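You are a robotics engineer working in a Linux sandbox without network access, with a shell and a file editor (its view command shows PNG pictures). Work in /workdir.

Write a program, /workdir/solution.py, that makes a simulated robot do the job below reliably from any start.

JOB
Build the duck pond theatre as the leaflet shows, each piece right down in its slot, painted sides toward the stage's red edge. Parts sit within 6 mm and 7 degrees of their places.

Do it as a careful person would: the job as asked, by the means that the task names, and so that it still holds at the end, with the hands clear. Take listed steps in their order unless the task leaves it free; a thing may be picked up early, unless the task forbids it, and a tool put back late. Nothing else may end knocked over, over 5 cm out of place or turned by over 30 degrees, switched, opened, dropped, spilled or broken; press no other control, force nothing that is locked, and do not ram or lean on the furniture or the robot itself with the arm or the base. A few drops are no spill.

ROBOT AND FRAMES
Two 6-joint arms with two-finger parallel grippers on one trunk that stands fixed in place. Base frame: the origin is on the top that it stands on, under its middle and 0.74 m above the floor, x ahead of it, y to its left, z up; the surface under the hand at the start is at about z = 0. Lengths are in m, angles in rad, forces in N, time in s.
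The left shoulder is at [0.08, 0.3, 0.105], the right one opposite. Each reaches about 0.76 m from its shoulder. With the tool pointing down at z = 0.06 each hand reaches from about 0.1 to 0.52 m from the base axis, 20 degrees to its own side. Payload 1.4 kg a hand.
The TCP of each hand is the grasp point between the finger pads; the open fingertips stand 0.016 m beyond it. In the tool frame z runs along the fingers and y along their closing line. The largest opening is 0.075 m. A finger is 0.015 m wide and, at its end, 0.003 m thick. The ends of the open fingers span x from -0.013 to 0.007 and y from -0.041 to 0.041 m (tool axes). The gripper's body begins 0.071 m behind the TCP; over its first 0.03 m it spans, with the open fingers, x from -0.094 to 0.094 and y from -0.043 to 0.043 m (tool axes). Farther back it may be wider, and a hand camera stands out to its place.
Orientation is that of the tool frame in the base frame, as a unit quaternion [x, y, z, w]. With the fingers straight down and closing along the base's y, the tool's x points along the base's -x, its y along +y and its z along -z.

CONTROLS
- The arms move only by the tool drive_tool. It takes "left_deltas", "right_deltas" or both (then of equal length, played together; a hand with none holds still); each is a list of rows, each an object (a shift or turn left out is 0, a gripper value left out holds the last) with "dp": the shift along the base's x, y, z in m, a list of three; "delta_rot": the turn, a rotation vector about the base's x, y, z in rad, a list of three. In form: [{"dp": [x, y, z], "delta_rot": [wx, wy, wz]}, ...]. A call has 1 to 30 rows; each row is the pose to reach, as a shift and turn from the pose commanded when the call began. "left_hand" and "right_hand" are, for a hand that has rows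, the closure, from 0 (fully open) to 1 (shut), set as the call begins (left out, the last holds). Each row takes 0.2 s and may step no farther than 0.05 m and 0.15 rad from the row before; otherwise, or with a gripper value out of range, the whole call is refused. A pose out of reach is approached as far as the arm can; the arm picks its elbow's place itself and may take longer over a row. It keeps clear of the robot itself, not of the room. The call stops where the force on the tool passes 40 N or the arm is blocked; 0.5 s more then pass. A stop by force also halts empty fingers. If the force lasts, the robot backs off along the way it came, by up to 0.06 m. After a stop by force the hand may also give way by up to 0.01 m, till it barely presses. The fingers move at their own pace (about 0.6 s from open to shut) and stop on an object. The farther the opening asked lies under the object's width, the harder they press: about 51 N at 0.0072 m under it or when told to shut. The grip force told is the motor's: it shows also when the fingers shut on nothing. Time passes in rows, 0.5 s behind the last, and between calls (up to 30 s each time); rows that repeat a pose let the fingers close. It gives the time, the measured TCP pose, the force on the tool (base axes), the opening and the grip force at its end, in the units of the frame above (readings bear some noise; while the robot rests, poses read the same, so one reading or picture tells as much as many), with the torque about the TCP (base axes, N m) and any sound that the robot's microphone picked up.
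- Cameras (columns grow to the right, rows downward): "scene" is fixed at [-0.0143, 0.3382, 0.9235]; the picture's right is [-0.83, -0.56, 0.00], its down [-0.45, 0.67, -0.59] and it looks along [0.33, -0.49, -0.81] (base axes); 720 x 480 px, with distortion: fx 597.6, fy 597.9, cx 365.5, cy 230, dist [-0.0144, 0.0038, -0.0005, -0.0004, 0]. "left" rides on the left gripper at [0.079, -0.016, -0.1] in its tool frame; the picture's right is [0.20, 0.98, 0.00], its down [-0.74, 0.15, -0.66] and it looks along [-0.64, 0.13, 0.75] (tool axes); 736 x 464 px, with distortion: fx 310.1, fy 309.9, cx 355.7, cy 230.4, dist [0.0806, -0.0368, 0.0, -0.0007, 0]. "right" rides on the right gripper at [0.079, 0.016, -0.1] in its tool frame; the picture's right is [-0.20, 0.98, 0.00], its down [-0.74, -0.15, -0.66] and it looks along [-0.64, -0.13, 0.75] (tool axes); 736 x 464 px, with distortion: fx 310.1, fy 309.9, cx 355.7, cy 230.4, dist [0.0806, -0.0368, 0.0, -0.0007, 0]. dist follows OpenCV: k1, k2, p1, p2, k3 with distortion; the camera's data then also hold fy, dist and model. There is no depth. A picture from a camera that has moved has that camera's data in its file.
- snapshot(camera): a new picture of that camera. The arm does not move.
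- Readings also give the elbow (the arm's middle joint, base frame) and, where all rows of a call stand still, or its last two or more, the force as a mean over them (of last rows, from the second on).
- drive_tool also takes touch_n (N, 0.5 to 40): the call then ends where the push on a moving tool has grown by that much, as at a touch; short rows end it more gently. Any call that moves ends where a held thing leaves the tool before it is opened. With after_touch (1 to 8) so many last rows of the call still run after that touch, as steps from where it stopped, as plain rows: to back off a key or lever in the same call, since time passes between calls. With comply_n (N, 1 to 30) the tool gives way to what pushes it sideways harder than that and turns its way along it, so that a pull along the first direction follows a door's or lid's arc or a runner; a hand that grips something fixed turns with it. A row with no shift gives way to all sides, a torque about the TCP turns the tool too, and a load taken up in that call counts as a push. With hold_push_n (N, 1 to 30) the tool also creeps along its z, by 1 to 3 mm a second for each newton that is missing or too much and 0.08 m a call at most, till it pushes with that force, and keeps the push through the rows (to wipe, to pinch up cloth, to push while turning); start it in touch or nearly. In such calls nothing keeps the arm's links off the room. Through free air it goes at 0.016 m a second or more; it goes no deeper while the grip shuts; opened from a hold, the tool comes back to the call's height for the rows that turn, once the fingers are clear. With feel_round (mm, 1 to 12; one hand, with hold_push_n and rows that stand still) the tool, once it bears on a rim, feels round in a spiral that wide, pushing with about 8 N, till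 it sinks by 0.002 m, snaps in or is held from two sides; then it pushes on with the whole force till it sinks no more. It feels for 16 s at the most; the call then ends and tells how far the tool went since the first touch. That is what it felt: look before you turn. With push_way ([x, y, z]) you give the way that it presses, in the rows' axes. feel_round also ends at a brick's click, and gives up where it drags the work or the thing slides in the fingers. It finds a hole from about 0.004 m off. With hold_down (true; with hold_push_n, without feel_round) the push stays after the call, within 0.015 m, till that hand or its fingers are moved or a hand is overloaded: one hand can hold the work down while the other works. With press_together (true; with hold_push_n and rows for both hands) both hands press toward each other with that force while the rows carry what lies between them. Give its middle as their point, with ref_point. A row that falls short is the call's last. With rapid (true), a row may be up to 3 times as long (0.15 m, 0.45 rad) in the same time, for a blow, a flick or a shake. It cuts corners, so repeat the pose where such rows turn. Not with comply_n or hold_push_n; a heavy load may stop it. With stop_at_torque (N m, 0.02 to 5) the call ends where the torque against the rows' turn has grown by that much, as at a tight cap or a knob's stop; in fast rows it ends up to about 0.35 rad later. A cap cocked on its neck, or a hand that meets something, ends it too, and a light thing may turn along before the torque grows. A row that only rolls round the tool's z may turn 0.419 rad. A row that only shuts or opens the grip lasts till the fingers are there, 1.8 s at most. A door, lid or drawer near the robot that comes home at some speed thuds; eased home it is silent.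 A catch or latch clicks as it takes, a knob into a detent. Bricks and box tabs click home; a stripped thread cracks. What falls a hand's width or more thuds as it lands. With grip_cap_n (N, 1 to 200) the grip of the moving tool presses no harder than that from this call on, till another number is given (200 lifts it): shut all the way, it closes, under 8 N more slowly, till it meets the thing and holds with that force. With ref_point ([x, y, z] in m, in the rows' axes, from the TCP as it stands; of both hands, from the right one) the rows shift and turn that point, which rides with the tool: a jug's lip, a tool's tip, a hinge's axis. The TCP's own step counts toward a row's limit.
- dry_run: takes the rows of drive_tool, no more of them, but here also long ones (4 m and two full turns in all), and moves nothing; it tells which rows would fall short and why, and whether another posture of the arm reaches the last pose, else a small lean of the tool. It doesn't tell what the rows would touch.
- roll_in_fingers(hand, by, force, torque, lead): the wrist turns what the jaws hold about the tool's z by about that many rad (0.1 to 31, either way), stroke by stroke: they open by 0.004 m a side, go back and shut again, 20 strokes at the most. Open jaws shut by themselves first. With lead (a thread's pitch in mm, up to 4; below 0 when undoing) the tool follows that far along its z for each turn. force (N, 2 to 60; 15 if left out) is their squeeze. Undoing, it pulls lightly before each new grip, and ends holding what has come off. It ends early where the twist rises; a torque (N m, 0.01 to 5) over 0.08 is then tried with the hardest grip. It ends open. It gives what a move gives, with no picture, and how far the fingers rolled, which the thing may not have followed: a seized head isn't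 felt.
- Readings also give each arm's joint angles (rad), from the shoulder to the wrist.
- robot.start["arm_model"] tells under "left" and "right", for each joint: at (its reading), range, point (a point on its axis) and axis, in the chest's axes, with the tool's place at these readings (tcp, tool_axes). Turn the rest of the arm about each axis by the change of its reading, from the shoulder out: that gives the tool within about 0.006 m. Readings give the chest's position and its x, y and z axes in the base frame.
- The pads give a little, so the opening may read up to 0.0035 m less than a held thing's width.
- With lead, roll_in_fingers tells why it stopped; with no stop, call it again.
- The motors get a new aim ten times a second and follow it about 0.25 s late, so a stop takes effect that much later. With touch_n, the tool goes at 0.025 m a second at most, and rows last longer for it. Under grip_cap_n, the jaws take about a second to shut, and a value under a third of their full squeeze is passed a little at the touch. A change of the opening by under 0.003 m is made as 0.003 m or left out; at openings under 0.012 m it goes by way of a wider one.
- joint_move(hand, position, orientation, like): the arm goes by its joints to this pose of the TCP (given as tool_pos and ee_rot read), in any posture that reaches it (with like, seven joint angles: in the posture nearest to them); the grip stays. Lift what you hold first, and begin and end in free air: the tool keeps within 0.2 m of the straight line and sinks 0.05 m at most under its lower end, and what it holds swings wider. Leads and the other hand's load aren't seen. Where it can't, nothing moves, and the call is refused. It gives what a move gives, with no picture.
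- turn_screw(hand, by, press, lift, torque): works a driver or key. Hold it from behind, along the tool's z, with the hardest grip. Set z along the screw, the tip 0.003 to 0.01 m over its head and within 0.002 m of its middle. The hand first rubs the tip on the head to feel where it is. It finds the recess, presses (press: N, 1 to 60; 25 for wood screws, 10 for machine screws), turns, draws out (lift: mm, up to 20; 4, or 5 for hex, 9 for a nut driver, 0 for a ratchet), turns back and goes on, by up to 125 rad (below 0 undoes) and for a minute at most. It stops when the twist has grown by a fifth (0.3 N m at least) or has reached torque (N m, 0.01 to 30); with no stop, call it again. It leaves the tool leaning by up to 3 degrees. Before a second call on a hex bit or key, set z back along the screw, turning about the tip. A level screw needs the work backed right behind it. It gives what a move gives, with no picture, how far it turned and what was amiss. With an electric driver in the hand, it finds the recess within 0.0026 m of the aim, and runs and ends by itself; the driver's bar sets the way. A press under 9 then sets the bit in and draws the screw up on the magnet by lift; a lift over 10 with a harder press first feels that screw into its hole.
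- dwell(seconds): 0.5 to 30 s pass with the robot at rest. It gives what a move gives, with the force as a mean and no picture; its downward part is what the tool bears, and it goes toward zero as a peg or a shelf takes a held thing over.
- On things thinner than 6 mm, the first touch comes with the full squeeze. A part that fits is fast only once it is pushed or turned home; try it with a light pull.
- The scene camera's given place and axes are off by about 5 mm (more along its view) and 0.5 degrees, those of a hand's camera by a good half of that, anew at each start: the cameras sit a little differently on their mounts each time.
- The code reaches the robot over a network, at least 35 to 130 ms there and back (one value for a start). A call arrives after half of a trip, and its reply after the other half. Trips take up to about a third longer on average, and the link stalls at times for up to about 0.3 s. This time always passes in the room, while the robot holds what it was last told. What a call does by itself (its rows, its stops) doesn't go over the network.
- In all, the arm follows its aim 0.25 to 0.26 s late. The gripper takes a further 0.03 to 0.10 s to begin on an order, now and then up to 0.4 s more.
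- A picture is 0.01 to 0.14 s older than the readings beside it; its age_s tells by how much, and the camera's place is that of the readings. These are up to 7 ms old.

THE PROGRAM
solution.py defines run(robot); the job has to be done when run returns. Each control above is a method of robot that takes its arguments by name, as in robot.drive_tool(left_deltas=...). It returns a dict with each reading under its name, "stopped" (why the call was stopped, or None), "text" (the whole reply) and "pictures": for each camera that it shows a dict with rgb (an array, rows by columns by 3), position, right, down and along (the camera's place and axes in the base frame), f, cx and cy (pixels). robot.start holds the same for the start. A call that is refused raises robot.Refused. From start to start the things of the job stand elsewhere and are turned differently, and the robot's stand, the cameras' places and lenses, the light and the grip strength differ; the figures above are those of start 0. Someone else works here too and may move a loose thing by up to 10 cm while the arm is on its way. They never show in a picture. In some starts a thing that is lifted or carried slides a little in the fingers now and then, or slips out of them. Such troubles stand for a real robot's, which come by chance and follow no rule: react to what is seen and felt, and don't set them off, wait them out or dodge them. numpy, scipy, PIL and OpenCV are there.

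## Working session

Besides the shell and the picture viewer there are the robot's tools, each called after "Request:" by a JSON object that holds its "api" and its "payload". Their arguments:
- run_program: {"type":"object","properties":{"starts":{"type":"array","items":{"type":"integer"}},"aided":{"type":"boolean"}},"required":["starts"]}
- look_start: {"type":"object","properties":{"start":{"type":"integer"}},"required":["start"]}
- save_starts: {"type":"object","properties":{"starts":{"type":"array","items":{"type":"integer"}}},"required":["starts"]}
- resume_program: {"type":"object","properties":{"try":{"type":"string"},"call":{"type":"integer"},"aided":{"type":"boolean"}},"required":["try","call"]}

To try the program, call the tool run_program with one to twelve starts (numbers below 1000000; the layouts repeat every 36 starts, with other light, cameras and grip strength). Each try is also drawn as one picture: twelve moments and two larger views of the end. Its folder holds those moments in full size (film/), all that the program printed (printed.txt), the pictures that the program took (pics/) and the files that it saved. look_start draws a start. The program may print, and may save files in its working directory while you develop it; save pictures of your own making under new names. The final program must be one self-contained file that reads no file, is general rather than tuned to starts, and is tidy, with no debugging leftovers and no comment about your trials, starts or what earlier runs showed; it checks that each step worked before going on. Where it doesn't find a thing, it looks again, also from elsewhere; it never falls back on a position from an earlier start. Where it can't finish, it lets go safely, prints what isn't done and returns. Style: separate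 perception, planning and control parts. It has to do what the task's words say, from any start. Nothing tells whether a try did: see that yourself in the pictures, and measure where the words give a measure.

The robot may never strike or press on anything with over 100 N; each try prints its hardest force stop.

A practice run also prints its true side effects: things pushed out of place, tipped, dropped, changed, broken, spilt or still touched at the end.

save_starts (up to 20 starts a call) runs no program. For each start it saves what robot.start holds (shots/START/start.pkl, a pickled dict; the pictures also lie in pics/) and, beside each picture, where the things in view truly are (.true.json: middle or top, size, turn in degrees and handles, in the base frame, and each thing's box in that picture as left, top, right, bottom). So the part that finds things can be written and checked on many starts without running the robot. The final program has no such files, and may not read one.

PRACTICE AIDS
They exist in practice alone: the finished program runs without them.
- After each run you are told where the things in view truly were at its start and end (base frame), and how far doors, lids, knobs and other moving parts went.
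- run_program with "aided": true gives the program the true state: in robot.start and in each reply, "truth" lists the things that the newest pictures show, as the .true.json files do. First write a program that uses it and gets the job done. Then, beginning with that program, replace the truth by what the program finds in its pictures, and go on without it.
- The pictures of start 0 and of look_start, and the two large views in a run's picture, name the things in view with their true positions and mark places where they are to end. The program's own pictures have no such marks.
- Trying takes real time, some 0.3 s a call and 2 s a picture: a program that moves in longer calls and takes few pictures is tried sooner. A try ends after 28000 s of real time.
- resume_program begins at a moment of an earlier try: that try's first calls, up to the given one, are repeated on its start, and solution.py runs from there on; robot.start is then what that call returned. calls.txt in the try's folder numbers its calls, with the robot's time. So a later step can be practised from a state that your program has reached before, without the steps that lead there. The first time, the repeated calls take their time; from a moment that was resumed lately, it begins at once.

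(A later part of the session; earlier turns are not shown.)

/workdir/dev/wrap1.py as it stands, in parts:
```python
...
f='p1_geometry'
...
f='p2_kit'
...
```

View /workdir/pics/a.png

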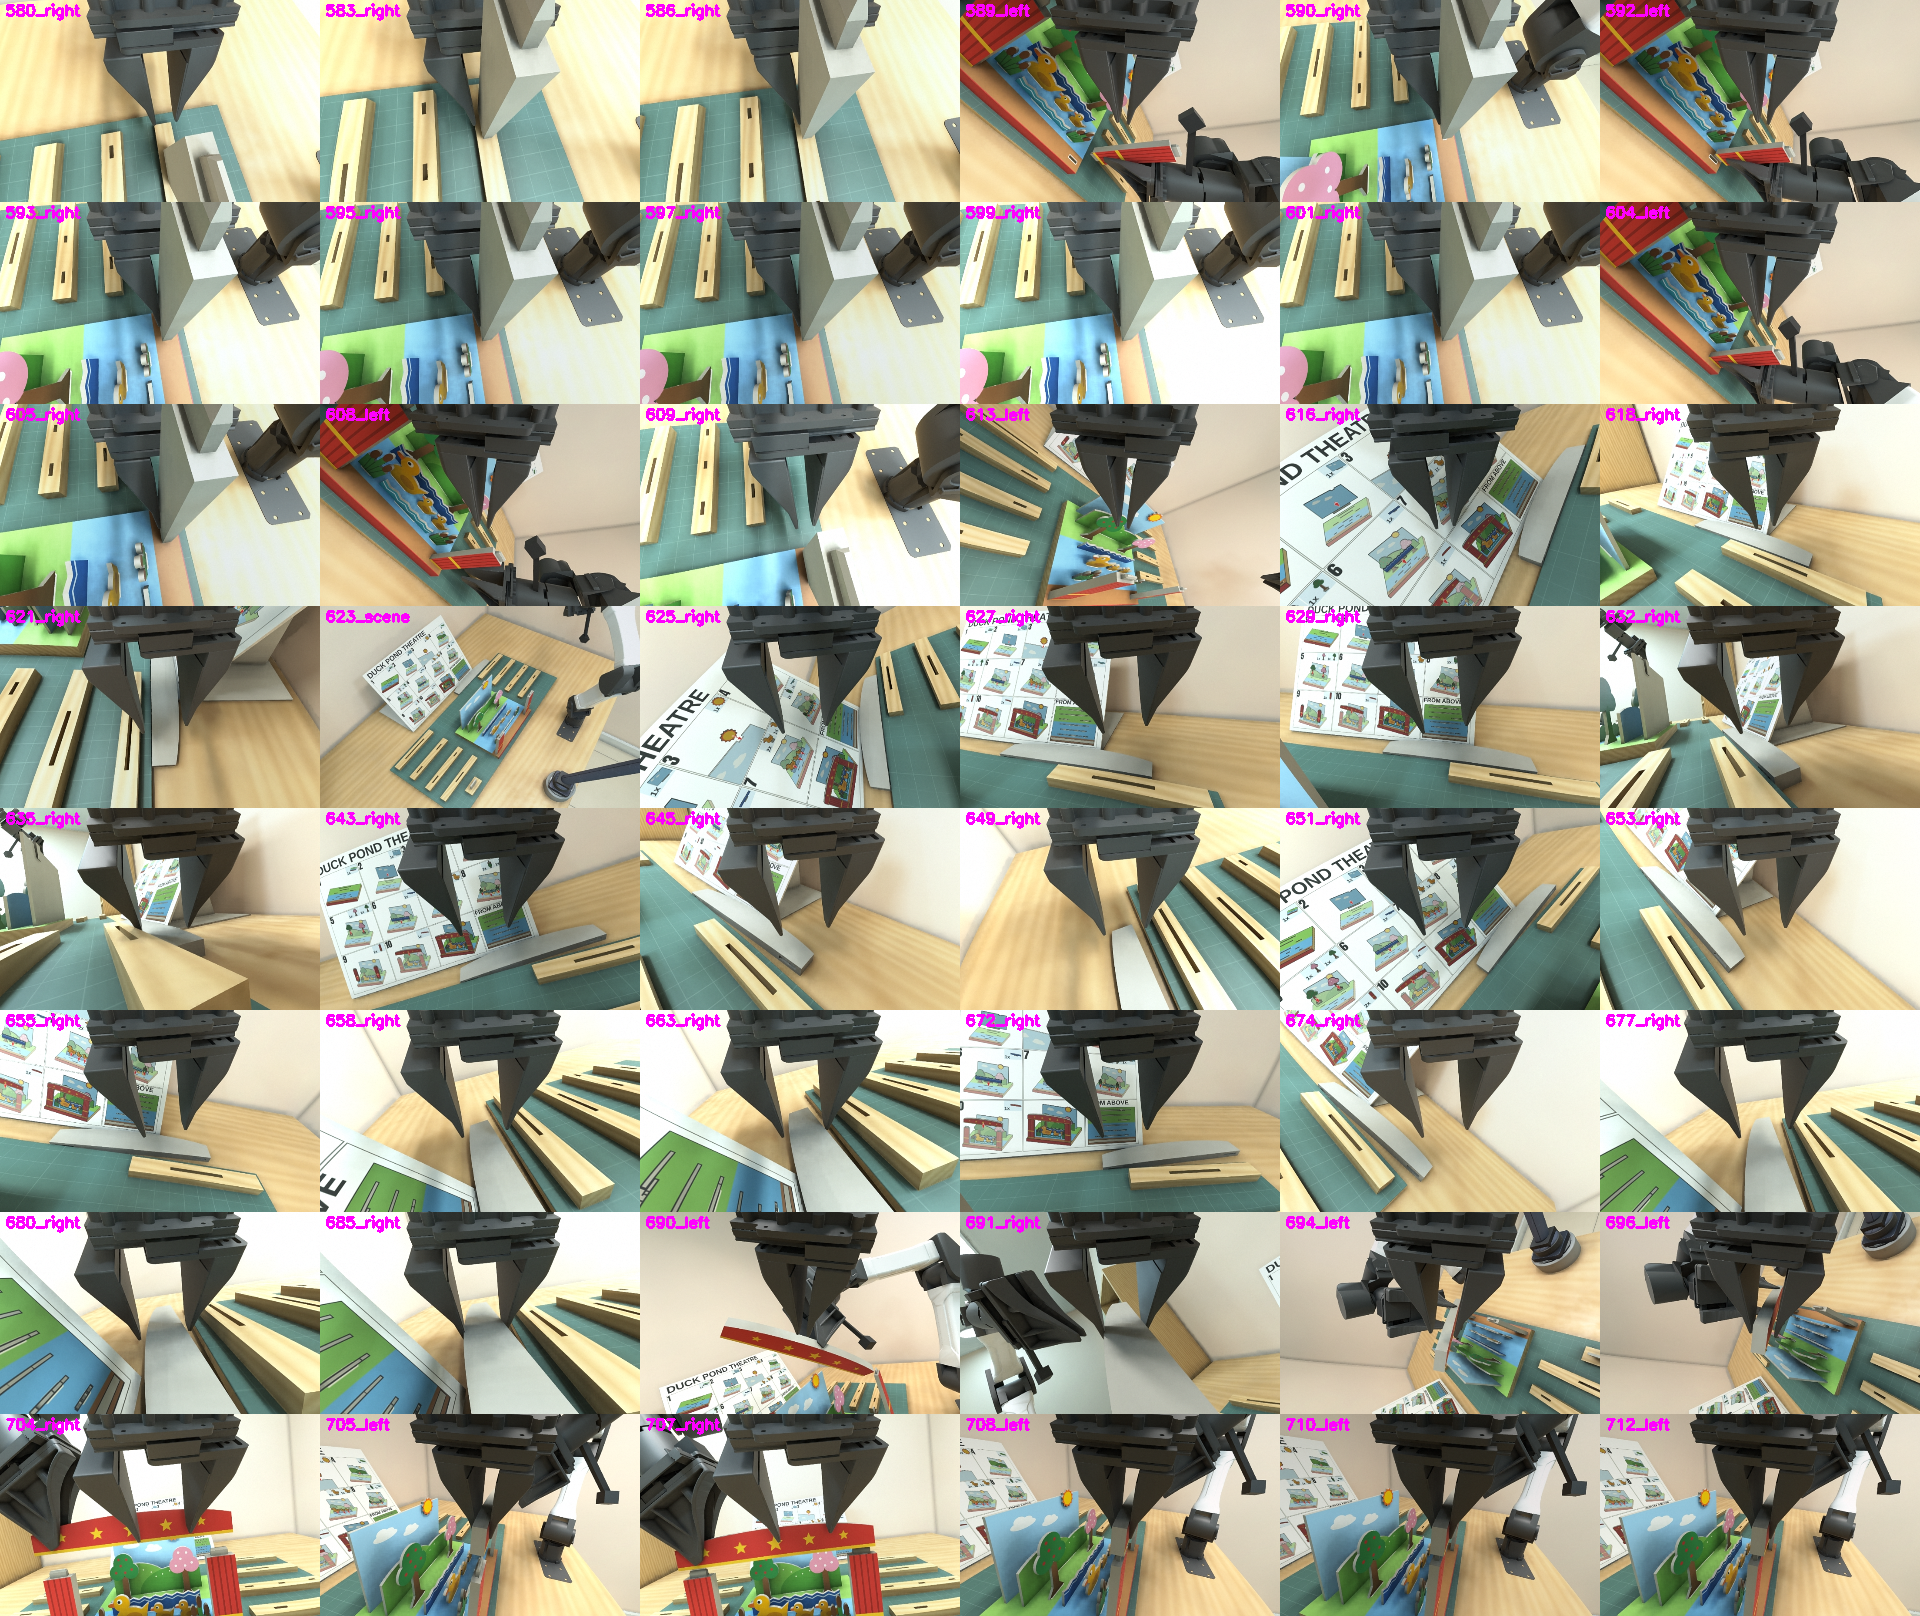

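Request:
{"api": "run_program", "payload": {"starts": [900001,900003,900005,900011,900020,900023,900024,900029,900033,900035]}}

```text
start 900001: the program ran to its end; ended at 1519 s after 628 calls; force stops 0; side effects: none; picture: runs/031_start900001/film.png
truly, at the start (base frame, m): sky flat middle [0.459, 0.107, 0.088], turned -90.0 degrees; hill flat middle [0.459, -0.427, 0.056], turned -90.0 degrees; apple tree middle [0.389, 0.162, 0.073], turned -90.0 degrees; cherry tree middle [0.389, 0.052, 0.073], turned -90.0 degrees; long wave strip middle [0.389, -0.427, 0.032], turned -90.0 degrees; mother duck middle [0.319, 0.161, 0.046], turned -90.0 degrees; duckling middle [0.319, 0.046, 0.034], turned -90.0 degrees; duckling middle [0.319, -0.364, 0.034], turned -90.0 degrees; short wave strip middle [0.254, 0.107, 0.026], turned -90.0 degrees; reed clump middle [0.319, -0.435, 0.046], turned -90.0 degrees; reed clump middle [0.319, -0.5, 0.046], turned -90.0 degrees; card sun middle [0.196, 0.107, 0.059], turned -90.0 degrees; curtain pillar middle [0.254, -0.382, 0.087], turned -90.0 degrees; curtain pillar middle [0.254, -0.472, 0.087], turned -90.0 degrees; star arch middle [0.439, -0.16, 0.029], turned -90.0 degrees
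truly, at the end (base frame, m): sky flat middle [0.359, -0.159, 0.093], turned -90.0 degrees; hill flat middle [0.331, -0.161, 0.061], turned -90.0 degrees; apple tree middle [0.303, -0.094, 0.078], turned -90.0 degrees; cherry tree middle [0.303, -0.226, 0.078], turned -89.0 degrees; long wave strip middle [0.275, -0.16, 0.037], turned -90.0 degrees; mother duck middle [0.247, -0.116, 0.051], turned -90.0 degrees; duckling middle [0.247, -0.175, 0.039], turned -90.0 degrees; duckling middle [0.247, -0.219, 0.039], turned -90.0 degrees; short wave strip middle [0.219, -0.16, 0.031], turned -90.0 degrees; reed clump middle [0.219, -0.083, 0.051], turned -92.0 degrees; reed clump middle [0.219, -0.237, 0.051], turned -90.0 degrees; card sun middle [0.359, -0.211, 0.161], turned -90.0 degrees; curtain pillar middle [0.193, -0.051, 0.092], turned -90.0 degrees; curtain pillar middle [0.193, -0.268, 0.092], turned -90.0 degrees; star arch middle [0.193, -0.16, 0.177], turned -90.0 degrees
The theatre is built.

start 900003: the program ran to its end; ended at 1495 s after 601 calls; force stops 0; side effects: none; picture: runs/031_start900003/film.png
truly, at the start (base frame, m): sky flat middle [0.459, 0.107, 0.088], turned -90.0 degrees; hill flat middle [0.459, -0.427, 0.056], turned -90.0 degrees; apple tree middle [0.389, 0.162, 0.073], turned -90.0 degrees; cherry tree middle [0.389, 0.052, 0.073], turned -90.0 degrees; long wave strip middle [0.389, -0.427, 0.032], turned -90.0 degrees; mother duck middle [0.319, 0.161, 0.046], turned -90.0 degrees; duckling middle [0.319, 0.046, 0.034], turned -90.0 degrees; duckling middle [0.319, -0.364, 0.034], turned -90.0 degrees; short wave strip middle [0.254, 0.107, 0.026], turned -90.0 degrees; reed clump middle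 [0.319, -0.435, 0.046], turned -90.0 degrees; reed clump middle [0.319, -0.5, 0.046], turned -90.0 degrees; card sun middle [0.196, 0.107, 0.059], turned -90.0 degrees; curtain pillar middle [0.254, -0.382, 0.087], turned -90.0 degrees; curtain pillar middle [0.254, -0.472, 0.087], turned -90.0 degrees; star arch middle [0.439, -0.16, 0.029], turned -90.0 degrees
truly, at the end (base frame, m): sky flat middle [0.359, -0.16, 0.093], turned -90.0 degrees; hill flat middle [0.331, -0.16, 0.061], turned -90.0 degrees; apple tree middle [0.303, -0.094, 0.078], turned -90.0 degrees; cherry tree middle [0.303, -0.226, 0.078], turned -90.0 degrees; long wave strip middle [0.275, -0.16, 0.037], turned -90.0 degrees; mother duck middle [0.247, -0.116, 0.051], turned -90.0 degrees; duckling middle [0.247, -0.175, 0.039], turned -91.0 degrees; duckling middle [0.247, -0.219, 0.039], turned -90.0 degrees; short wave strip middle [0.219, -0.161, 0.031], turned -90.0 degrees; reed clump middle [0.219, -0.084, 0.051], turned -90.0 degrees; reed clump middle [0.219, -0.236, 0.051], turned -90.0 degrees; card sun middle [0.359, -0.212, 0.161], turned -90.0 degrees; curtain pillar middle [0.193, -0.052, 0.092], turned -90.0 degrees; curtain pillar middle [0.193, -0.268, 0.092], turned -89.0 degrees; star arch middle [0.193, -0.16, 0.177], turned -90.0 degrees
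The theatre is built.

start 900005: the program ran to its end; ended at 1603 s after 658 calls; force stops 0; side effects: none; picture: runs/031_start900005/film.png
truly, at the start (base frame, m): sky flat middle [0.459, 0.107, 0.088], turned -90.0 degrees; hill flat middle [0.459, -0.427, 0.056], turned -90.0 degrees; apple tree middle [0.389, 0.162, 0.073], turned -90.0 degrees; cherry tree middle [0.389, 0.052, 0.073], turned -90.0 degrees; long wave strip middle [0.389, -0.427, 0.032], turned -90.0 degrees; mother duck middle [0.319, 0.161, 0.046], turned -90.0 degrees; duckling middle [0.319, 0.046, 0.034], turned -90.0 degrees; duckling middle [0.319, -0.364, 0.034], turned -90.0 degrees; short wave strip middle [0.254, 0.107, 0.026], turned -90.0 degrees; reed clump middle [0.319, -0.435, 0.046], turned -90.0 degrees; reed clump middle [0.319, -0.5, 0.046], turned -90.0 degrees; card sun middle [0.196, 0.107, 0.059], turned -90.0 degrees; curtain pillar middle [0.254, -0.382, 0.087], turned -90.0 degrees; curtain pillar middle [0.254, -0.472, 0.087], turned -90.0 degrees; star arch middle [0.439, -0.16, 0.029], turned -90.0 degrees; theatre stage middle [0.277, -0.16, 0.019], turned -90.0 degrees
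truly, at the end (base frame, m): sky flat middle [0.359, -0.161, 0.093], turned -90.0 degrees; hill flat middle [0.331, -0.16, 0.061], turned -90.0 degrees; apple tree middle [0.306, -0.095, 0.078], turned -90.0 degrees; cherry tree middle [0.303, -0.226, 0.078], turned -90.0 degrees; long wave strip middle [0.275, -0.16, 0.037], turned -90.0 degrees; mother duck middle [0.247, -0.116, 0.051], turned -90.0 degrees; duckling middle [0.247, -0.175, 0.039], turned -90.0 degrees; duckling middle [0.247, -0.219, 0.039], turned -90.0 degrees; short wave strip middle [0.219, -0.16, 0.031], turned -90.0 degrees; reed clump middle [0.219, -0.084, 0.051], turned -90.0 degrees; reed clump middle [0.219, -0.236, 0.051], turned -91.0 degrees; card sun middle [0.359, -0.214, 0.161], turned -90.0 degrees; curtain pillar middle [0.193, -0.052, 0.092], turned -90.0 degrees; curtain pillar middle [0.193, -0.268, 0.092], turned -90.0 degrees; star arch middle [0.193, -0.16, 0.177], turned -90.0 degrees; cam toy leaflet middle [0.604, 0.76, 0.253], turned -90.0 degrees
The theatre is built.

start 900011: the program ran to its end; ended at 1378 s after 584 calls; force stops 0; side effects: none; picture: runs/031_start900011/film.png
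truly, at the start (base frame, m): sky flat middle [0.509, 0.157, 0.088], turned -90.0 degrees; hill flat middle [0.509, -0.377, 0.056], turned -90.0 degrees; apple tree middle [0.439, 0.212, 0.073], turned -90.0 degrees; cherry tree middle [0.439, 0.102, 0.073], turned -90.0 degrees; long wave strip middle [0.439, -0.377, 0.032], turned -90.0 degrees; mother duck middle [0.369, 0.211, 0.046], turned -90.0 degrees; duckling middle [0.369, 0.096, 0.034], turned -90.0 degrees; duckling middle [0.369, -0.314, 0.034], turned -90.0 degrees; short wave strip middle [0.304, 0.157, 0.026], turned -90.0 degrees; reed clump middle [0.369, -0.385, 0.046], turned -90.0 degrees; reed clump middle [0.369, -0.45, 0.046], turned -90.0 degrees; card sun middle [0.246, 0.157, 0.059], turned -90.0 degrees; curtain pillar middle [0.304, -0.332, 0.087], turned -90.0 degrees; curtain pillar middle [0.304, -0.422, 0.087], turned -90.0 degrees; star arch middle [0.489, -0.11, 0.029], turned -90.0 degrees; theatre board middle [0.374, -0.11, 0.03], turned -90.0 degrees
truly, at the end (base frame, m): sky flat middle [0.409, -0.109, 0.093], turned -90.0 degrees; hill flat middle [0.381, -0.109, 0.061], turned -90.0 degrees; apple tree middle [0.353, -0.043, 0.078], turned -90.0 degrees; cherry tree middle [0.353, -0.177, 0.078], turned -90.0 degrees; long wave strip middle [0.325, -0.109, 0.037], turned -90.0 degrees; mother duck middle [0.297, -0.066, 0.051], turned -90.0 degrees; duckling middle [0.297, -0.125, 0.039], turned -90.0 degrees; duckling middle [0.297, -0.169, 0.039], turned -90.0 degrees; short wave strip middle [0.269, -0.11, 0.031], turned -90.0 degrees; reed clump middle [0.269, -0.034, 0.051], turned -90.0 degrees; card sun middle [0.409, -0.16, 0.161], turned -90.0 degrees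; curtain pillar middle [0.243, -0.002, 0.092], turned -90.0 degrees; curtain pillar middle [0.243, -0.219, 0.092], turned -90.0 degrees; star arch middle [0.243, -0.111, 0.177], turned -90.0 degrees
The theatre is built.

start 900020: the program ran to its end; ended at 1378 s after 569 calls; force stops 0; side effects: none; picture: runs/031_start900020/film.png
truly, at the start (base frame, m): sky flat middle [0.459, 0.107, 0.088], turned -90.0 degrees; hill flat middle [0.459, -0.427, 0.056], turned -90.0 degrees; apple tree middle [0.389, 0.162, 0.073], turned -90.0 degrees; cherry tree middle [0.389, 0.052, 0.073], turned -90.0 degrees; long wave strip middle [0.389, -0.427, 0.032], turned -90.0 degrees; mother duck middle [0.319, 0.161, 0.046], turned -90.0 degrees; duckling middle [0.319, 0.046, 0.034], turned -90.0 degrees; duckling middle [0.319, -0.364, 0.034], turned -90.0 degrees; short wave strip middle [0.254, 0.107, 0.026], turned -90.0 degrees; reed clump middle [0.319, -0.435, 0.046], turned -90.0 degrees; reed clump middle [0.319, -0.5, 0.046], turned -90.0 degrees; card sun middle [0.196, 0.107, 0.059], turned -90.0 degrees; curtain pillar middle [0.254, -0.382, 0.087], turned -90.0 degrees; curtain pillar middle [0.254, -0.472, 0.087], turned -90.0 degrees; star arch middle [0.439, -0.16, 0.029], turned -90.0 degrees
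truly, at the end (base frame, m): sky flat middle [0.359, -0.16, 0.093], turned -90.0 degrees; hill flat middle [0.331, -0.16, 0.061], turned -90.0 degrees; apple tree middle [0.306, -0.094, 0.078], turned -90.0 degrees; cherry tree middle [0.303, -0.226, 0.078], turned -89.0 degrees; long wave strip middle [0.275, -0.16, 0.037], turned -90.0 degrees; mother duck middle [0.247, -0.116, 0.051], turned -90.0 degrees; duckling middle [0.247, -0.175, 0.039], turned -90.0 degrees; duckling middle [0.247, -0.219, 0.039], turned -90.0 degrees; short wave strip middle [0.219, -0.16, 0.031], turned -90.0 degrees; reed clump middle [0.219, -0.084, 0.051], turned -90.0 degrees; reed clump middle [0.219, -0.236, 0.051], turned -91.0 degrees; card sun middle [0.359, -0.212, 0.161], turned -90.0 degrees; curtain pillar middle [0.193, -0.052, 0.092], turned -89.0 degrees; curtain pillar middle [0.193, -0.268, 0.092], turned -90.0 degrees; star arch middle [0.193, -0.16, 0.177], turned -90.0 degrees
The theatre is built.

start 900023: the program ran to its end; ended at 1559 s after 651 calls; force stops 0; side effects: none; picture: runs/031_start900023/film.png
truly, at the start (base frame, m): sky flat middle [0.509, 0.107, 0.088], turned -90.0 degrees; hill flat middle [0.509, -0.427, 0.056], turned -90.0 degrees; apple tree middle [0.439, 0.162, 0.073], turned -90.0 degrees; cherry tree middle [0.439, 0.052, 0.073], turned -90.0 degrees; long wave strip middle [0.439, -0.427, 0.032], turned -90.0 degrees; mother duck middle [0.369, 0.161, 0.046], turned -90.0 degrees; duckling middle [0.369, 0.046, 0.034], turned -90.0 degrees; duckling middle [0.369, -0.364, 0.034], turned -90.0 degrees; short wave strip middle [0.304, 0.107, 0.026], turned -90.0 degrees; reed clump middle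 [0.369, -0.435, 0.046], turned -90.0 degrees; reed clump middle [0.369, -0.5, 0.046], turned -90.0 degrees; card sun middle [0.246, 0.107, 0.059], turned -90.0 degrees; curtain pillar middle [0.304, -0.382, 0.087], turned -90.0 degrees; curtain pillar middle [0.304, -0.472, 0.087], turned -90.0 degrees; star arch middle [0.489, -0.16, 0.029], turned -90.0 degrees; theatre stage middle [0.327, -0.16, 0.019], turned -90.0 degrees
truly, at the end (base frame, m): sky flat middle [0.409, -0.161, 0.093], turned -90.0 degrees; hill flat middle [0.381, -0.16, 0.061], turned -90.0 degrees; apple tree middle [0.353, -0.095, 0.078], turned -90.0 degrees; cherry tree middle [0.35, -0.226, 0.078], turned -90.0 degrees; long wave strip middle [0.325, -0.16, 0.037], turned -90.0 degrees; mother duck middle [0.297, -0.116, 0.051], turned -90.0 degrees; duckling middle [0.297, -0.175, 0.039], turned -90.0 degrees; duckling middle [0.297, -0.219, 0.039], turned -90.0 degrees; short wave strip middle [0.269, -0.161, 0.031], turned -90.0 degrees; reed clump middle [0.269, -0.237, 0.051], turned -90.0 degrees; card sun middle [0.409, -0.212, 0.161], turned -90.0 degrees; curtain pillar middle [0.243, -0.053, 0.092], turned -90.0 degrees; curtain pillar middle [0.243, -0.268, 0.092], turned -90.0 degrees; star arch middle [0.242, -0.161, 0.177], turned -90.0 degrees
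A step failed: the hill is not where it was
A step failed: the hill is not where it was
The theatre is built.

start 900024: the program ran to its end; ended at 1532 s after 611 calls; force stops 0; side effects: none; picture: runs/031_start900024/film.png
truly, at the start (base frame, m): sky flat middle [0.459, 0.107, 0.088], turned -90.0 degrees; hill flat middle [0.459, -0.427, 0.056], turned -90.0 degrees; apple tree middle [0.389, 0.162, 0.073], turned -90.0 degrees; cherry tree middle [0.389, 0.052, 0.073], turned -90.0 degrees; long wave strip middle [0.389, -0.427, 0.032], turned -90.0 degrees; mother duck middle [0.319, 0.161, 0.046], turned -90.0 degrees; duckling middle [0.319, 0.046, 0.034], turned -90.0 degrees; duckling middle [0.319, -0.364, 0.034], turned -90.0 degrees; short wave strip middle [0.254, 0.107, 0.026], turned -90.0 degrees; reed clump middle [0.319, -0.435, 0.046], turned -90.0 degrees; reed clump middle [0.319, -0.5, 0.046], turned -90.0 degrees; card sun middle [0.196, 0.107, 0.059], turned -90.0 degrees; curtain pillar middle [0.254, -0.382, 0.087], turned -90.0 degrees; curtain pillar middle [0.254, -0.472, 0.087], turned -90.0 degrees; star arch middle [0.439, -0.16, 0.029], turned -90.0 degrees
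truly, at the end (base frame, m): sky flat middle [0.359, -0.161, 0.093], turned -90.0 degrees; hill flat middle [0.331, -0.16, 0.061], turned -90.0 degrees; apple tree middle [0.306, -0.094, 0.078], turned -90.0 degrees; cherry tree middle [0.303, -0.227, 0.078], turned -90.0 degrees; long wave strip middle [0.275, -0.16, 0.037], turned -90.0 degrees; mother duck middle [0.247, -0.117, 0.051], turned -90.0 degrees; short wave strip middle [0.219, -0.161, 0.031], turned -90.0 degrees; reed clump middle [0.219, -0.084, 0.051], turned -92.0 degrees; reed clump middle [0.219, -0.237, 0.051], turned -90.0 degrees; card sun middle [0.359, -0.212, 0.161], turned -90.0 degrees; curtain pillar middle [0.193, -0.052, 0.092], turned -90.0 degrees; curtain pillar middle [0.193, -0.268, 0.092], turned -90.0 degrees; star arch middle [0.193, -0.16, 0.177], turned -90.0 degrees
The theatre is built.

start 900029: the program ran to its end; ended at 1505 s after 622 calls; force stops 0; side effects: none; picture: runs/031_start900029/film.png
truly, at the start (base frame, m): sky flat middle [0.459, 0.107, 0.088], turned -90.0 degrees; hill flat middle [0.459, -0.427, 0.056], turned -90.0 degrees; apple tree middle [0.389, 0.162, 0.073], turned -90.0 degrees; cherry tree middle [0.389, 0.052, 0.073], turned -90.0 degrees; long wave strip middle [0.389, -0.427, 0.032], turned -90.0 degrees; mother duck middle [0.319, 0.161, 0.046], turned -90.0 degrees; duckling middle [0.319, 0.046, 0.034], turned -90.0 degrees; duckling middle [0.319, -0.364, 0.034], turned -90.0 degrees; short wave strip middle [0.254, 0.107, 0.026], turned -90.0 degrees; reed clump middle [0.319, -0.435, 0.046], turned -90.0 degrees; reed clump middle [0.319, -0.5, 0.046], turned -90.0 degrees; card sun middle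 [0.196, 0.107, 0.059], turned -90.0 degrees; curtain pillar middle [0.254, -0.382, 0.087], turned -90.0 degrees; curtain pillar middle [0.254, -0.472, 0.087], turned -90.0 degrees; star arch middle [0.439, -0.16, 0.029], turned -90.0 degrees
truly, at the end (base frame, m): sky flat middle [0.359, -0.16, 0.093], turned -90.0 degrees; hill flat middle [0.331, -0.16, 0.061], turned -90.0 degrees; apple tree middle [0.306, -0.094, 0.078], turned -90.0 degrees; cherry tree middle [0.303, -0.226, 0.078], turned -90.0 degrees; long wave strip middle [0.275, -0.16, 0.037], turned -90.0 degrees; mother duck middle [0.247, -0.116, 0.051], turned -90.0 degrees; duckling middle [0.247, -0.175, 0.039], turned -91.0 degrees; duckling middle [0.247, -0.219, 0.039], turned -90.0 degrees; short wave strip middle [0.219, -0.16, 0.031], turned -90.0 degrees; reed clump middle [0.219, -0.084, 0.051], turned -91.0 degrees; card sun middle [0.358, -0.212, 0.161], turned -90.0 degrees; curtain pillar middle [0.193, -0.052, 0.092], turned -90.0 degrees; curtain pillar middle [0.193, -0.268, 0.092], turned -90.0 degrees; star arch middle [0.193, -0.161, 0.177], turned -90.0 degrees
The theatre is built.

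start 900033: the program ran to its end; ended at 1586 s after 656 calls; force stops 0; side effects: none; picture: runs/031_start900033/film.png
truly, at the start (base frame, m): sky flat middle [0.459, 0.107, 0.088], turned -90.0 degrees; hill flat middle [0.459, -0.427, 0.056], turned -90.0 degrees; apple tree middle [0.389, 0.162, 0.073], turned -90.0 degrees; cherry tree middle [0.389, 0.052, 0.073], turned -90.0 degrees; long wave strip middle [0.389, -0.427, 0.032], turned -90.0 degrees; mother duck middle [0.319, 0.161, 0.046], turned -90.0 degrees; duckling middle [0.319, 0.046, 0.034], turned -90.0 degrees; duckling middle [0.319, -0.364, 0.034], turned -90.0 degrees; short wave strip middle [0.254, 0.107, 0.026], turned -90.0 degrees; reed clump middle [0.319, -0.435, 0.046], turned -90.0 degrees; reed clump middle [0.319, -0.5, 0.046], turned -90.0 degrees; card sun middle [0.196, 0.107, 0.059], turned -90.0 degrees; curtain pillar middle [0.254, -0.382, 0.087], turned -90.0 degrees; curtain pillar middle [0.254, -0.472, 0.087], turned -90.0 degrees; star arch middle [0.439, -0.16, 0.029], turned -90.0 degrees
truly, at the end (base frame, m): sky flat middle [0.359, -0.159, 0.093], turned -90.0 degrees; hill flat middle [0.331, -0.16, 0.061], turned -90.0 degrees; apple tree middle [0.303, -0.093, 0.078], turned -90.0 degrees; cherry tree middle [0.303, -0.226, 0.078], turned -89.0 degrees; long wave strip middle [0.275, -0.16, 0.037], turned -90.0 degrees; mother duck middle [0.247, -0.116, 0.051], turned -90.0 degrees; duckling middle [0.247, -0.175, 0.039], turned -90.0 degrees; duckling middle [0.247, -0.219, 0.039], turned -90.0 degrees; short wave strip middle [0.219, -0.16, 0.031], turned -90.0 degrees; reed clump middle [0.219, -0.083, 0.051],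 turned -92.0 degrees; card sun middle [0.358, -0.211, 0.161], turned -90.0 degrees; curtain pillar middle [0.193, -0.051, 0.092], turned -90.0 degrees; curtain pillar middle [0.193, -0.268, 0.092], turned -89.0 degrees; star arch middle [0.193, -0.16, 0.177], turned -90.0 degrees
The theatre is built.

start 900035: the program ran to its end; ended at 1861 s after 602 calls; force stops 0; side effects: none; picture: runs/031_start900035/film.png
truly, at the start (base frame, m): sky flat middle [0.459, 0.107, 0.088], turned -90.0 degrees; hill flat middle [0.459, -0.427, 0.056], turned -90.0 degrees; apple tree middle [0.389, 0.162, 0.073], turned -90.0 degrees; long wave strip middle [0.389, -0.427, 0.032], turned -90.0 degrees; mother duck middle [0.319, 0.161, 0.046], turned -90.0 degrees; duckling middle [0.319, -0.364, 0.034], turned -90.0 degrees; reed clump middle [0.319, -0.435, 0.046], turned -90.0 degrees; reed clump middle [0.319, -0.5, 0.046], turned -90.0 degrees; card sun middle [0.196, 0.107, 0.059], turned -90.0 degrees; curtain pillar middle [0.254, -0.382, 0.087], turned -90.0 degrees; curtain pillar middle [0.254, -0.472, 0.087], turned -90.0 degrees; star arch middle [0.439, -0.16, 0.029], turned -90.0 degrees
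truly, at the end (base frame, m): sky flat middle [0.359, -0.16, 0.093], turned -90.0 degrees; hill flat middle [0.331, -0.159, 0.061], turned -90.0 degrees; cherry tree middle [0.303, -0.227, 0.078], turned -89.0 degrees; long wave strip middle [0.275, -0.16, 0.037], turned -90.0 degrees; duckling middle [0.332, 0.26, 0.002], turned 72.0 degrees; short wave strip middle [0.254, 0.107, 0.026], turned -90.0 degrees; reed clump middle [0.319, -0.435, 0.046], turned -90.0 degrees; reed clump middle [0.319, -0.5, 0.046], turned -90.0 degrees; card sun middle [0.358, -0.211, 0.161], turned -90.0 degrees; curtain pillar middle [0.254, -0.382, 0.087], turned -90.0 degrees; curtain pillar middle [0.254, -0.472, 0.087], turned -90.0 degrees; star arch middle [0.439, -0.16, 0.029], turned -90.0 degrees; cam toy leaflet middle [0.604, 0.76, 0.253], turned -90.0 degrees
A step failed: the second duckling is not down in its seat
A step failed: the second duckling is not down in its seat
A step failed: the second duckling is not to be seen in the hand
A step failed: the second duckling is not to be seen in the hand
A step failed: the second duckling is not to be seen in the hand
A step failed: the second duckling is not to be seen in the hand
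A step failed: the second duckling is not to be seen in the hand
A step failed: the second duckling is not to be seen in the hand
A step failed: the second duckling is not to be seen in the hand
A step failed: the second duckling is not to be seen in the hand
A step failed: the second duckling is not to be seen in the hand
A step failed: the second duckling is not to be seen in the hand
A step failed: the second duckling is not to be seen in the hand
A step failed: the second duckling is not to be seen in the hand
A step failed: the second duckling is not to be seen in the hand
A step failed: the second duckling is not to be seen in the hand
A step failed: the second duckling is not to be seen in the hand
A step failed: the second duckling is not to be seen in the hand
A step failed: the second duckling is not to be seen in the hand
A step failed: the second duckling is not to be seen in the hand
A step failed: the second duckling is not to be seen in the hand
A step failed: the second duckling is not to be seen in the hand
A step failed: the second duckling is not to be seen in the hand
Not done: second duckling, left reed, right reed, short wave, left pillar, right pillar, arch
```

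```bash
cd /workdir; cat > dev/pm.py <<'E'
import cv2,glob,numpy as np,sys
d,a,n,c=sys.argv[1],int(sys.argv[2]),int(sys.argv[3]),int(sys.argv[4]); w=1600//c
num=lambda f:int(f.split('/')[-1].split('_')[0])
fs=[f for f in sorted(glob.glob(f'runs/{d.replace(".","_start")}/pics/*.png'),key=num) if num(f)>=a][:n]
def rd(f):
    im=cv2.resize(cv2.imread(f),(w,w*464//736),interpolation=cv2.INTER_AREA)
    if 'scene' not in f: im=np.ascontiguousarray(im[::-1,::-1])
    cv2.putText(im,f.split('/')[-1][:-4],(5,15),0,0.5,(255,0,255),2); return im
ims=[rd(f) for f in fs]
while len(ims)%c: ims.append(ims[0]*0)
cv2.imwrite('pics/a.png',np.vstack([np.hstack(ims[i:i+c]) for i in range(0,len(ims),c)]))
E
ls runs/031_start900035/pics | grep png | awk -F_ '$1>340' | sed 's/.png//;s/_right/r/;s/_left/l/' | tr '\n' ' '; python3 dev/pm.py 031.900035 372 30 5
```

```text
342r 344r 348r 352l 353r 355l 356r 358r 360r 362r 364r 367l 368r 371l 372r 376l 380r 383r 387r 391l 392r 394l 395r 397r 400l 401r 409l 410r 412l 413r 415r 417r 419r 422l 423r 431l 433l 435l 442l 444l 446l 453l 457l 459l 464l 466l 469l 476l 478l 480l 486l 488l 490l 496l 498l 500l 508l 510l 513l 520l 522l 524l 530l 532l 535l 541l 543l 545l 550l 552l 555l 561l 563l 565l 570l 572l 575l 582l 585l 587l 593l 595l 598l 603l 605l 607l 612l 614l 618l 624l 626l 628l 633l 636l 639l 646l 648l 650l 
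```

```bash
cd /workdir; ls runs | tail -5; ls pics; cmp solution.py dev/final_030.py && echo same
```

```text
031_start900023
031_start900024
031_start900029
031_start900033
031_start900035
a.png
a15.png
a16.png
a6.png
a82.png
b.png
c.png
d.png
m0.png
m12.png
m24.png
mosaic_apple_tree.pkl
mosaic_arch.pkl
mosaic_cherry_tree.pkl
mosaic_first_duckling.pkl
mosaic_hill.pkl
mosaic_left_pillar.pkl
mosaic_left_reed.pkl
mosaic_long_wave.pkl
mosaic_mother_duck.pkl
mosaic_short_wave.pkl
mosaic_sky.pkl
mosaic_sun.pkl
s.png
v6.png
v82.png
same
```

View /workdir/pics/a.png

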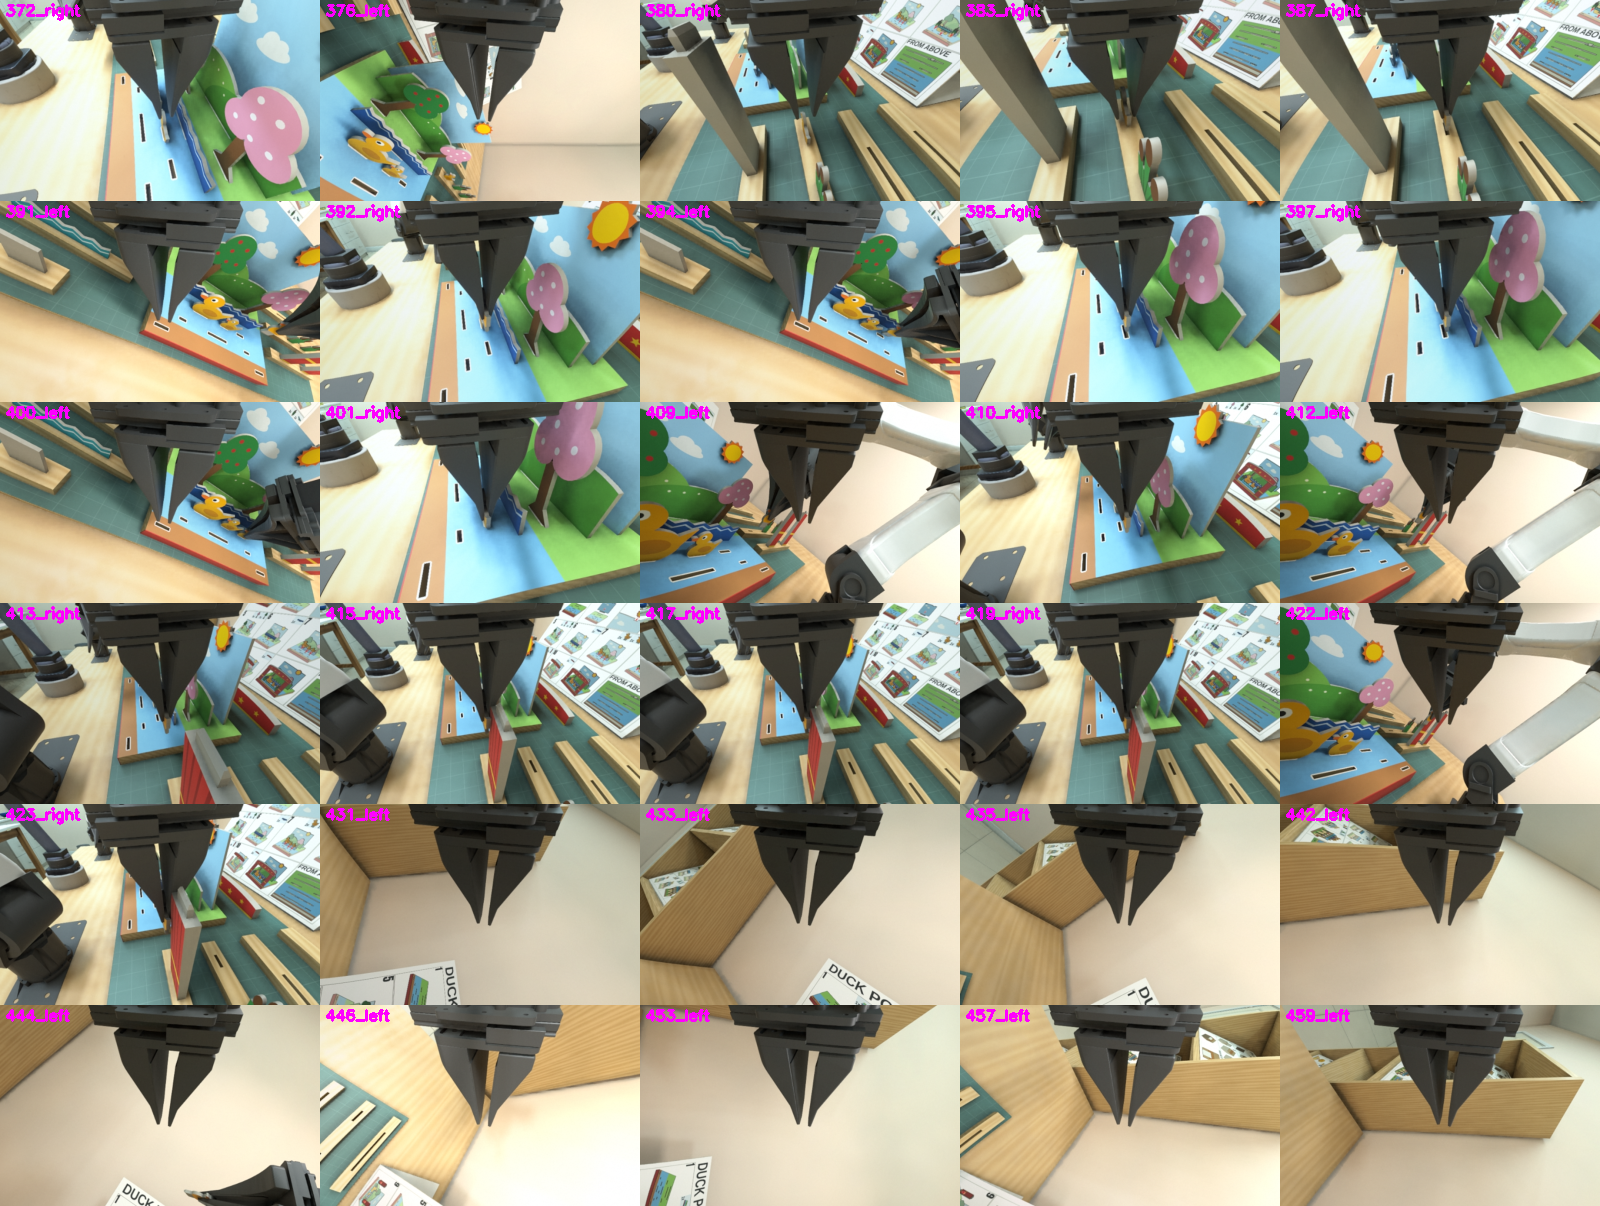

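```bash
cd /workdir; ls runs/031_start900035 | head; ls runs/031_start900035/pics | sed -n '1,8p'; sed -n '375,440p' runs/031_start900035/calls.txt | cut -c1-260; cat runs/031_start900035/printed.txt | head -20; cat runs/031_start900035/pics/401_right.json | head -50
```

```text
calls.txt
film
film.png
pics
printed.txt
solution.py
000_left.json
000_left.png
000_right.json
000_right.png
000_scene.json
000_scene.png
001_scene.json
001_scene.png
375 909.9 s snapshot
376 911.7 s drive_tool
377 913.5 s drive_tool
378 913.5 s snapshot
379 914.6 s snapshot
380 917.4 s drive_tool
381 926.0 s drive_tool
382 927.8 s drive_tool
383 935.1 s drive_tool
384 937.5 s drive_tool
385 944.0 s drive_tool
386 944.0 s snapshot
387 948.2 s drive_tool
388 948.3 s snapshot
389 954.8 s drive_tool
390 954.9 s snapshot
391 960.5 s drive_tool
392 968.3 s drive_tool
393 970.6 s drive_tool
394 978.4 s drive_tool
395 981.3 s drive_tool
396 981.4 s snapshot
397 985.2 s drive_tool
398 985.3 s snapshot
399 995.0 s drive_tool
400 995.1 s snapshot
401 1001.7 s drive_tool
402 1010.3 s drive_tool
403 1012.5 s drive_tool
404 1015.1 s drive_tool
405 1023.0 s drive_tool
406 1026.4 s drive_tool
407 1026.4 s snapshot
408 1035.1 s drive_tool
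409 1037.3 s drive_tool
410 1037.4 s snapshot
411 1044.7 s drive_tool
412 1044.8 s snapshot
413 1049.7 s drive_tool
414 1054.6 s drive_tool
415 1057.2 s drive_tool
416 1062.4 s drive_tool
417 1062.4 s snapshot
418 1065.1 s drive_tool
419 1065.1 s snapshot
420 1077.7 s drive_tool
421 1082.9 s drive_tool
422 1083.0 s snapshot
423 1091.7 s drive_tool
424 1099.9 s drive_tool
425 1101.5 s drive_tool
426 1104.3 s drive_tool
427 1112.1 s drive_tool
428 1112.1 s snapshot
429 1115.0 s drive_tool
430 1115.1 s snapshot
431 1126.4 s drive_tool
432 1126.5 s snapshot
433 1135.0 s drive_tool
434 1143.4 s drive_tool
435 1146.0 s drive_tool
436 1151.2 s drive_tool
437 1151.2 s snapshot
438 1154.2 s drive_tool
439 1154.2 s snapshot
440 1166.0 s drive_tool
A step failed: the second duckling is not down in its seat
A step failed: the second duckling is not down in its seat
A step failed: the second duckling is not to be seen in the hand
A step failed: the second duckling is not to be seen in the hand
A step failed: the second duckling is not to be seen in the hand
A step failed: the second duckling is not to be seen in the hand
A step failed: the second duckling is not to be seen in the hand
A step failed: the second duckling is not to be seen in the hand
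A step failed: the second duckling is not to be seen in the hand
A step failed: the second duckling is not to be seen in the hand
A step failed: the second duckling is not to be seen in the hand
A step failed: the second duckling is not to be seen in the hand
A step failed: the second duckling is not to be seen in the hand
A step failed: the second duckling is not to be seen in the hand
A step failed: the second duckling is not to be seen in the hand
A step failed: the second duckling is not to be seen in the hand
A step failed: the second duckling is not to be seen in the hand
A step failed: the second duckling is not to be seen in the hand
A step failed: the second duckling is not to be seen in the hand
A step failed: the second duckling is not to be seen in the hand
{"position": [0.231, -0.316, 0.1351], "right": [-0.9845, 0.1756, 0.0052], "down": [0.1116, 0.6025, 0.7902], "along": [0.1356, 0.7785, -0.6128], "f": 310.1, "cx": 355.7, "cy": 230.4, "fy": 309.9, "dist": [0.0806, -0.0368, 0.0, -0.0007, 0], "model": "radial", "age_s": 0.032}
```

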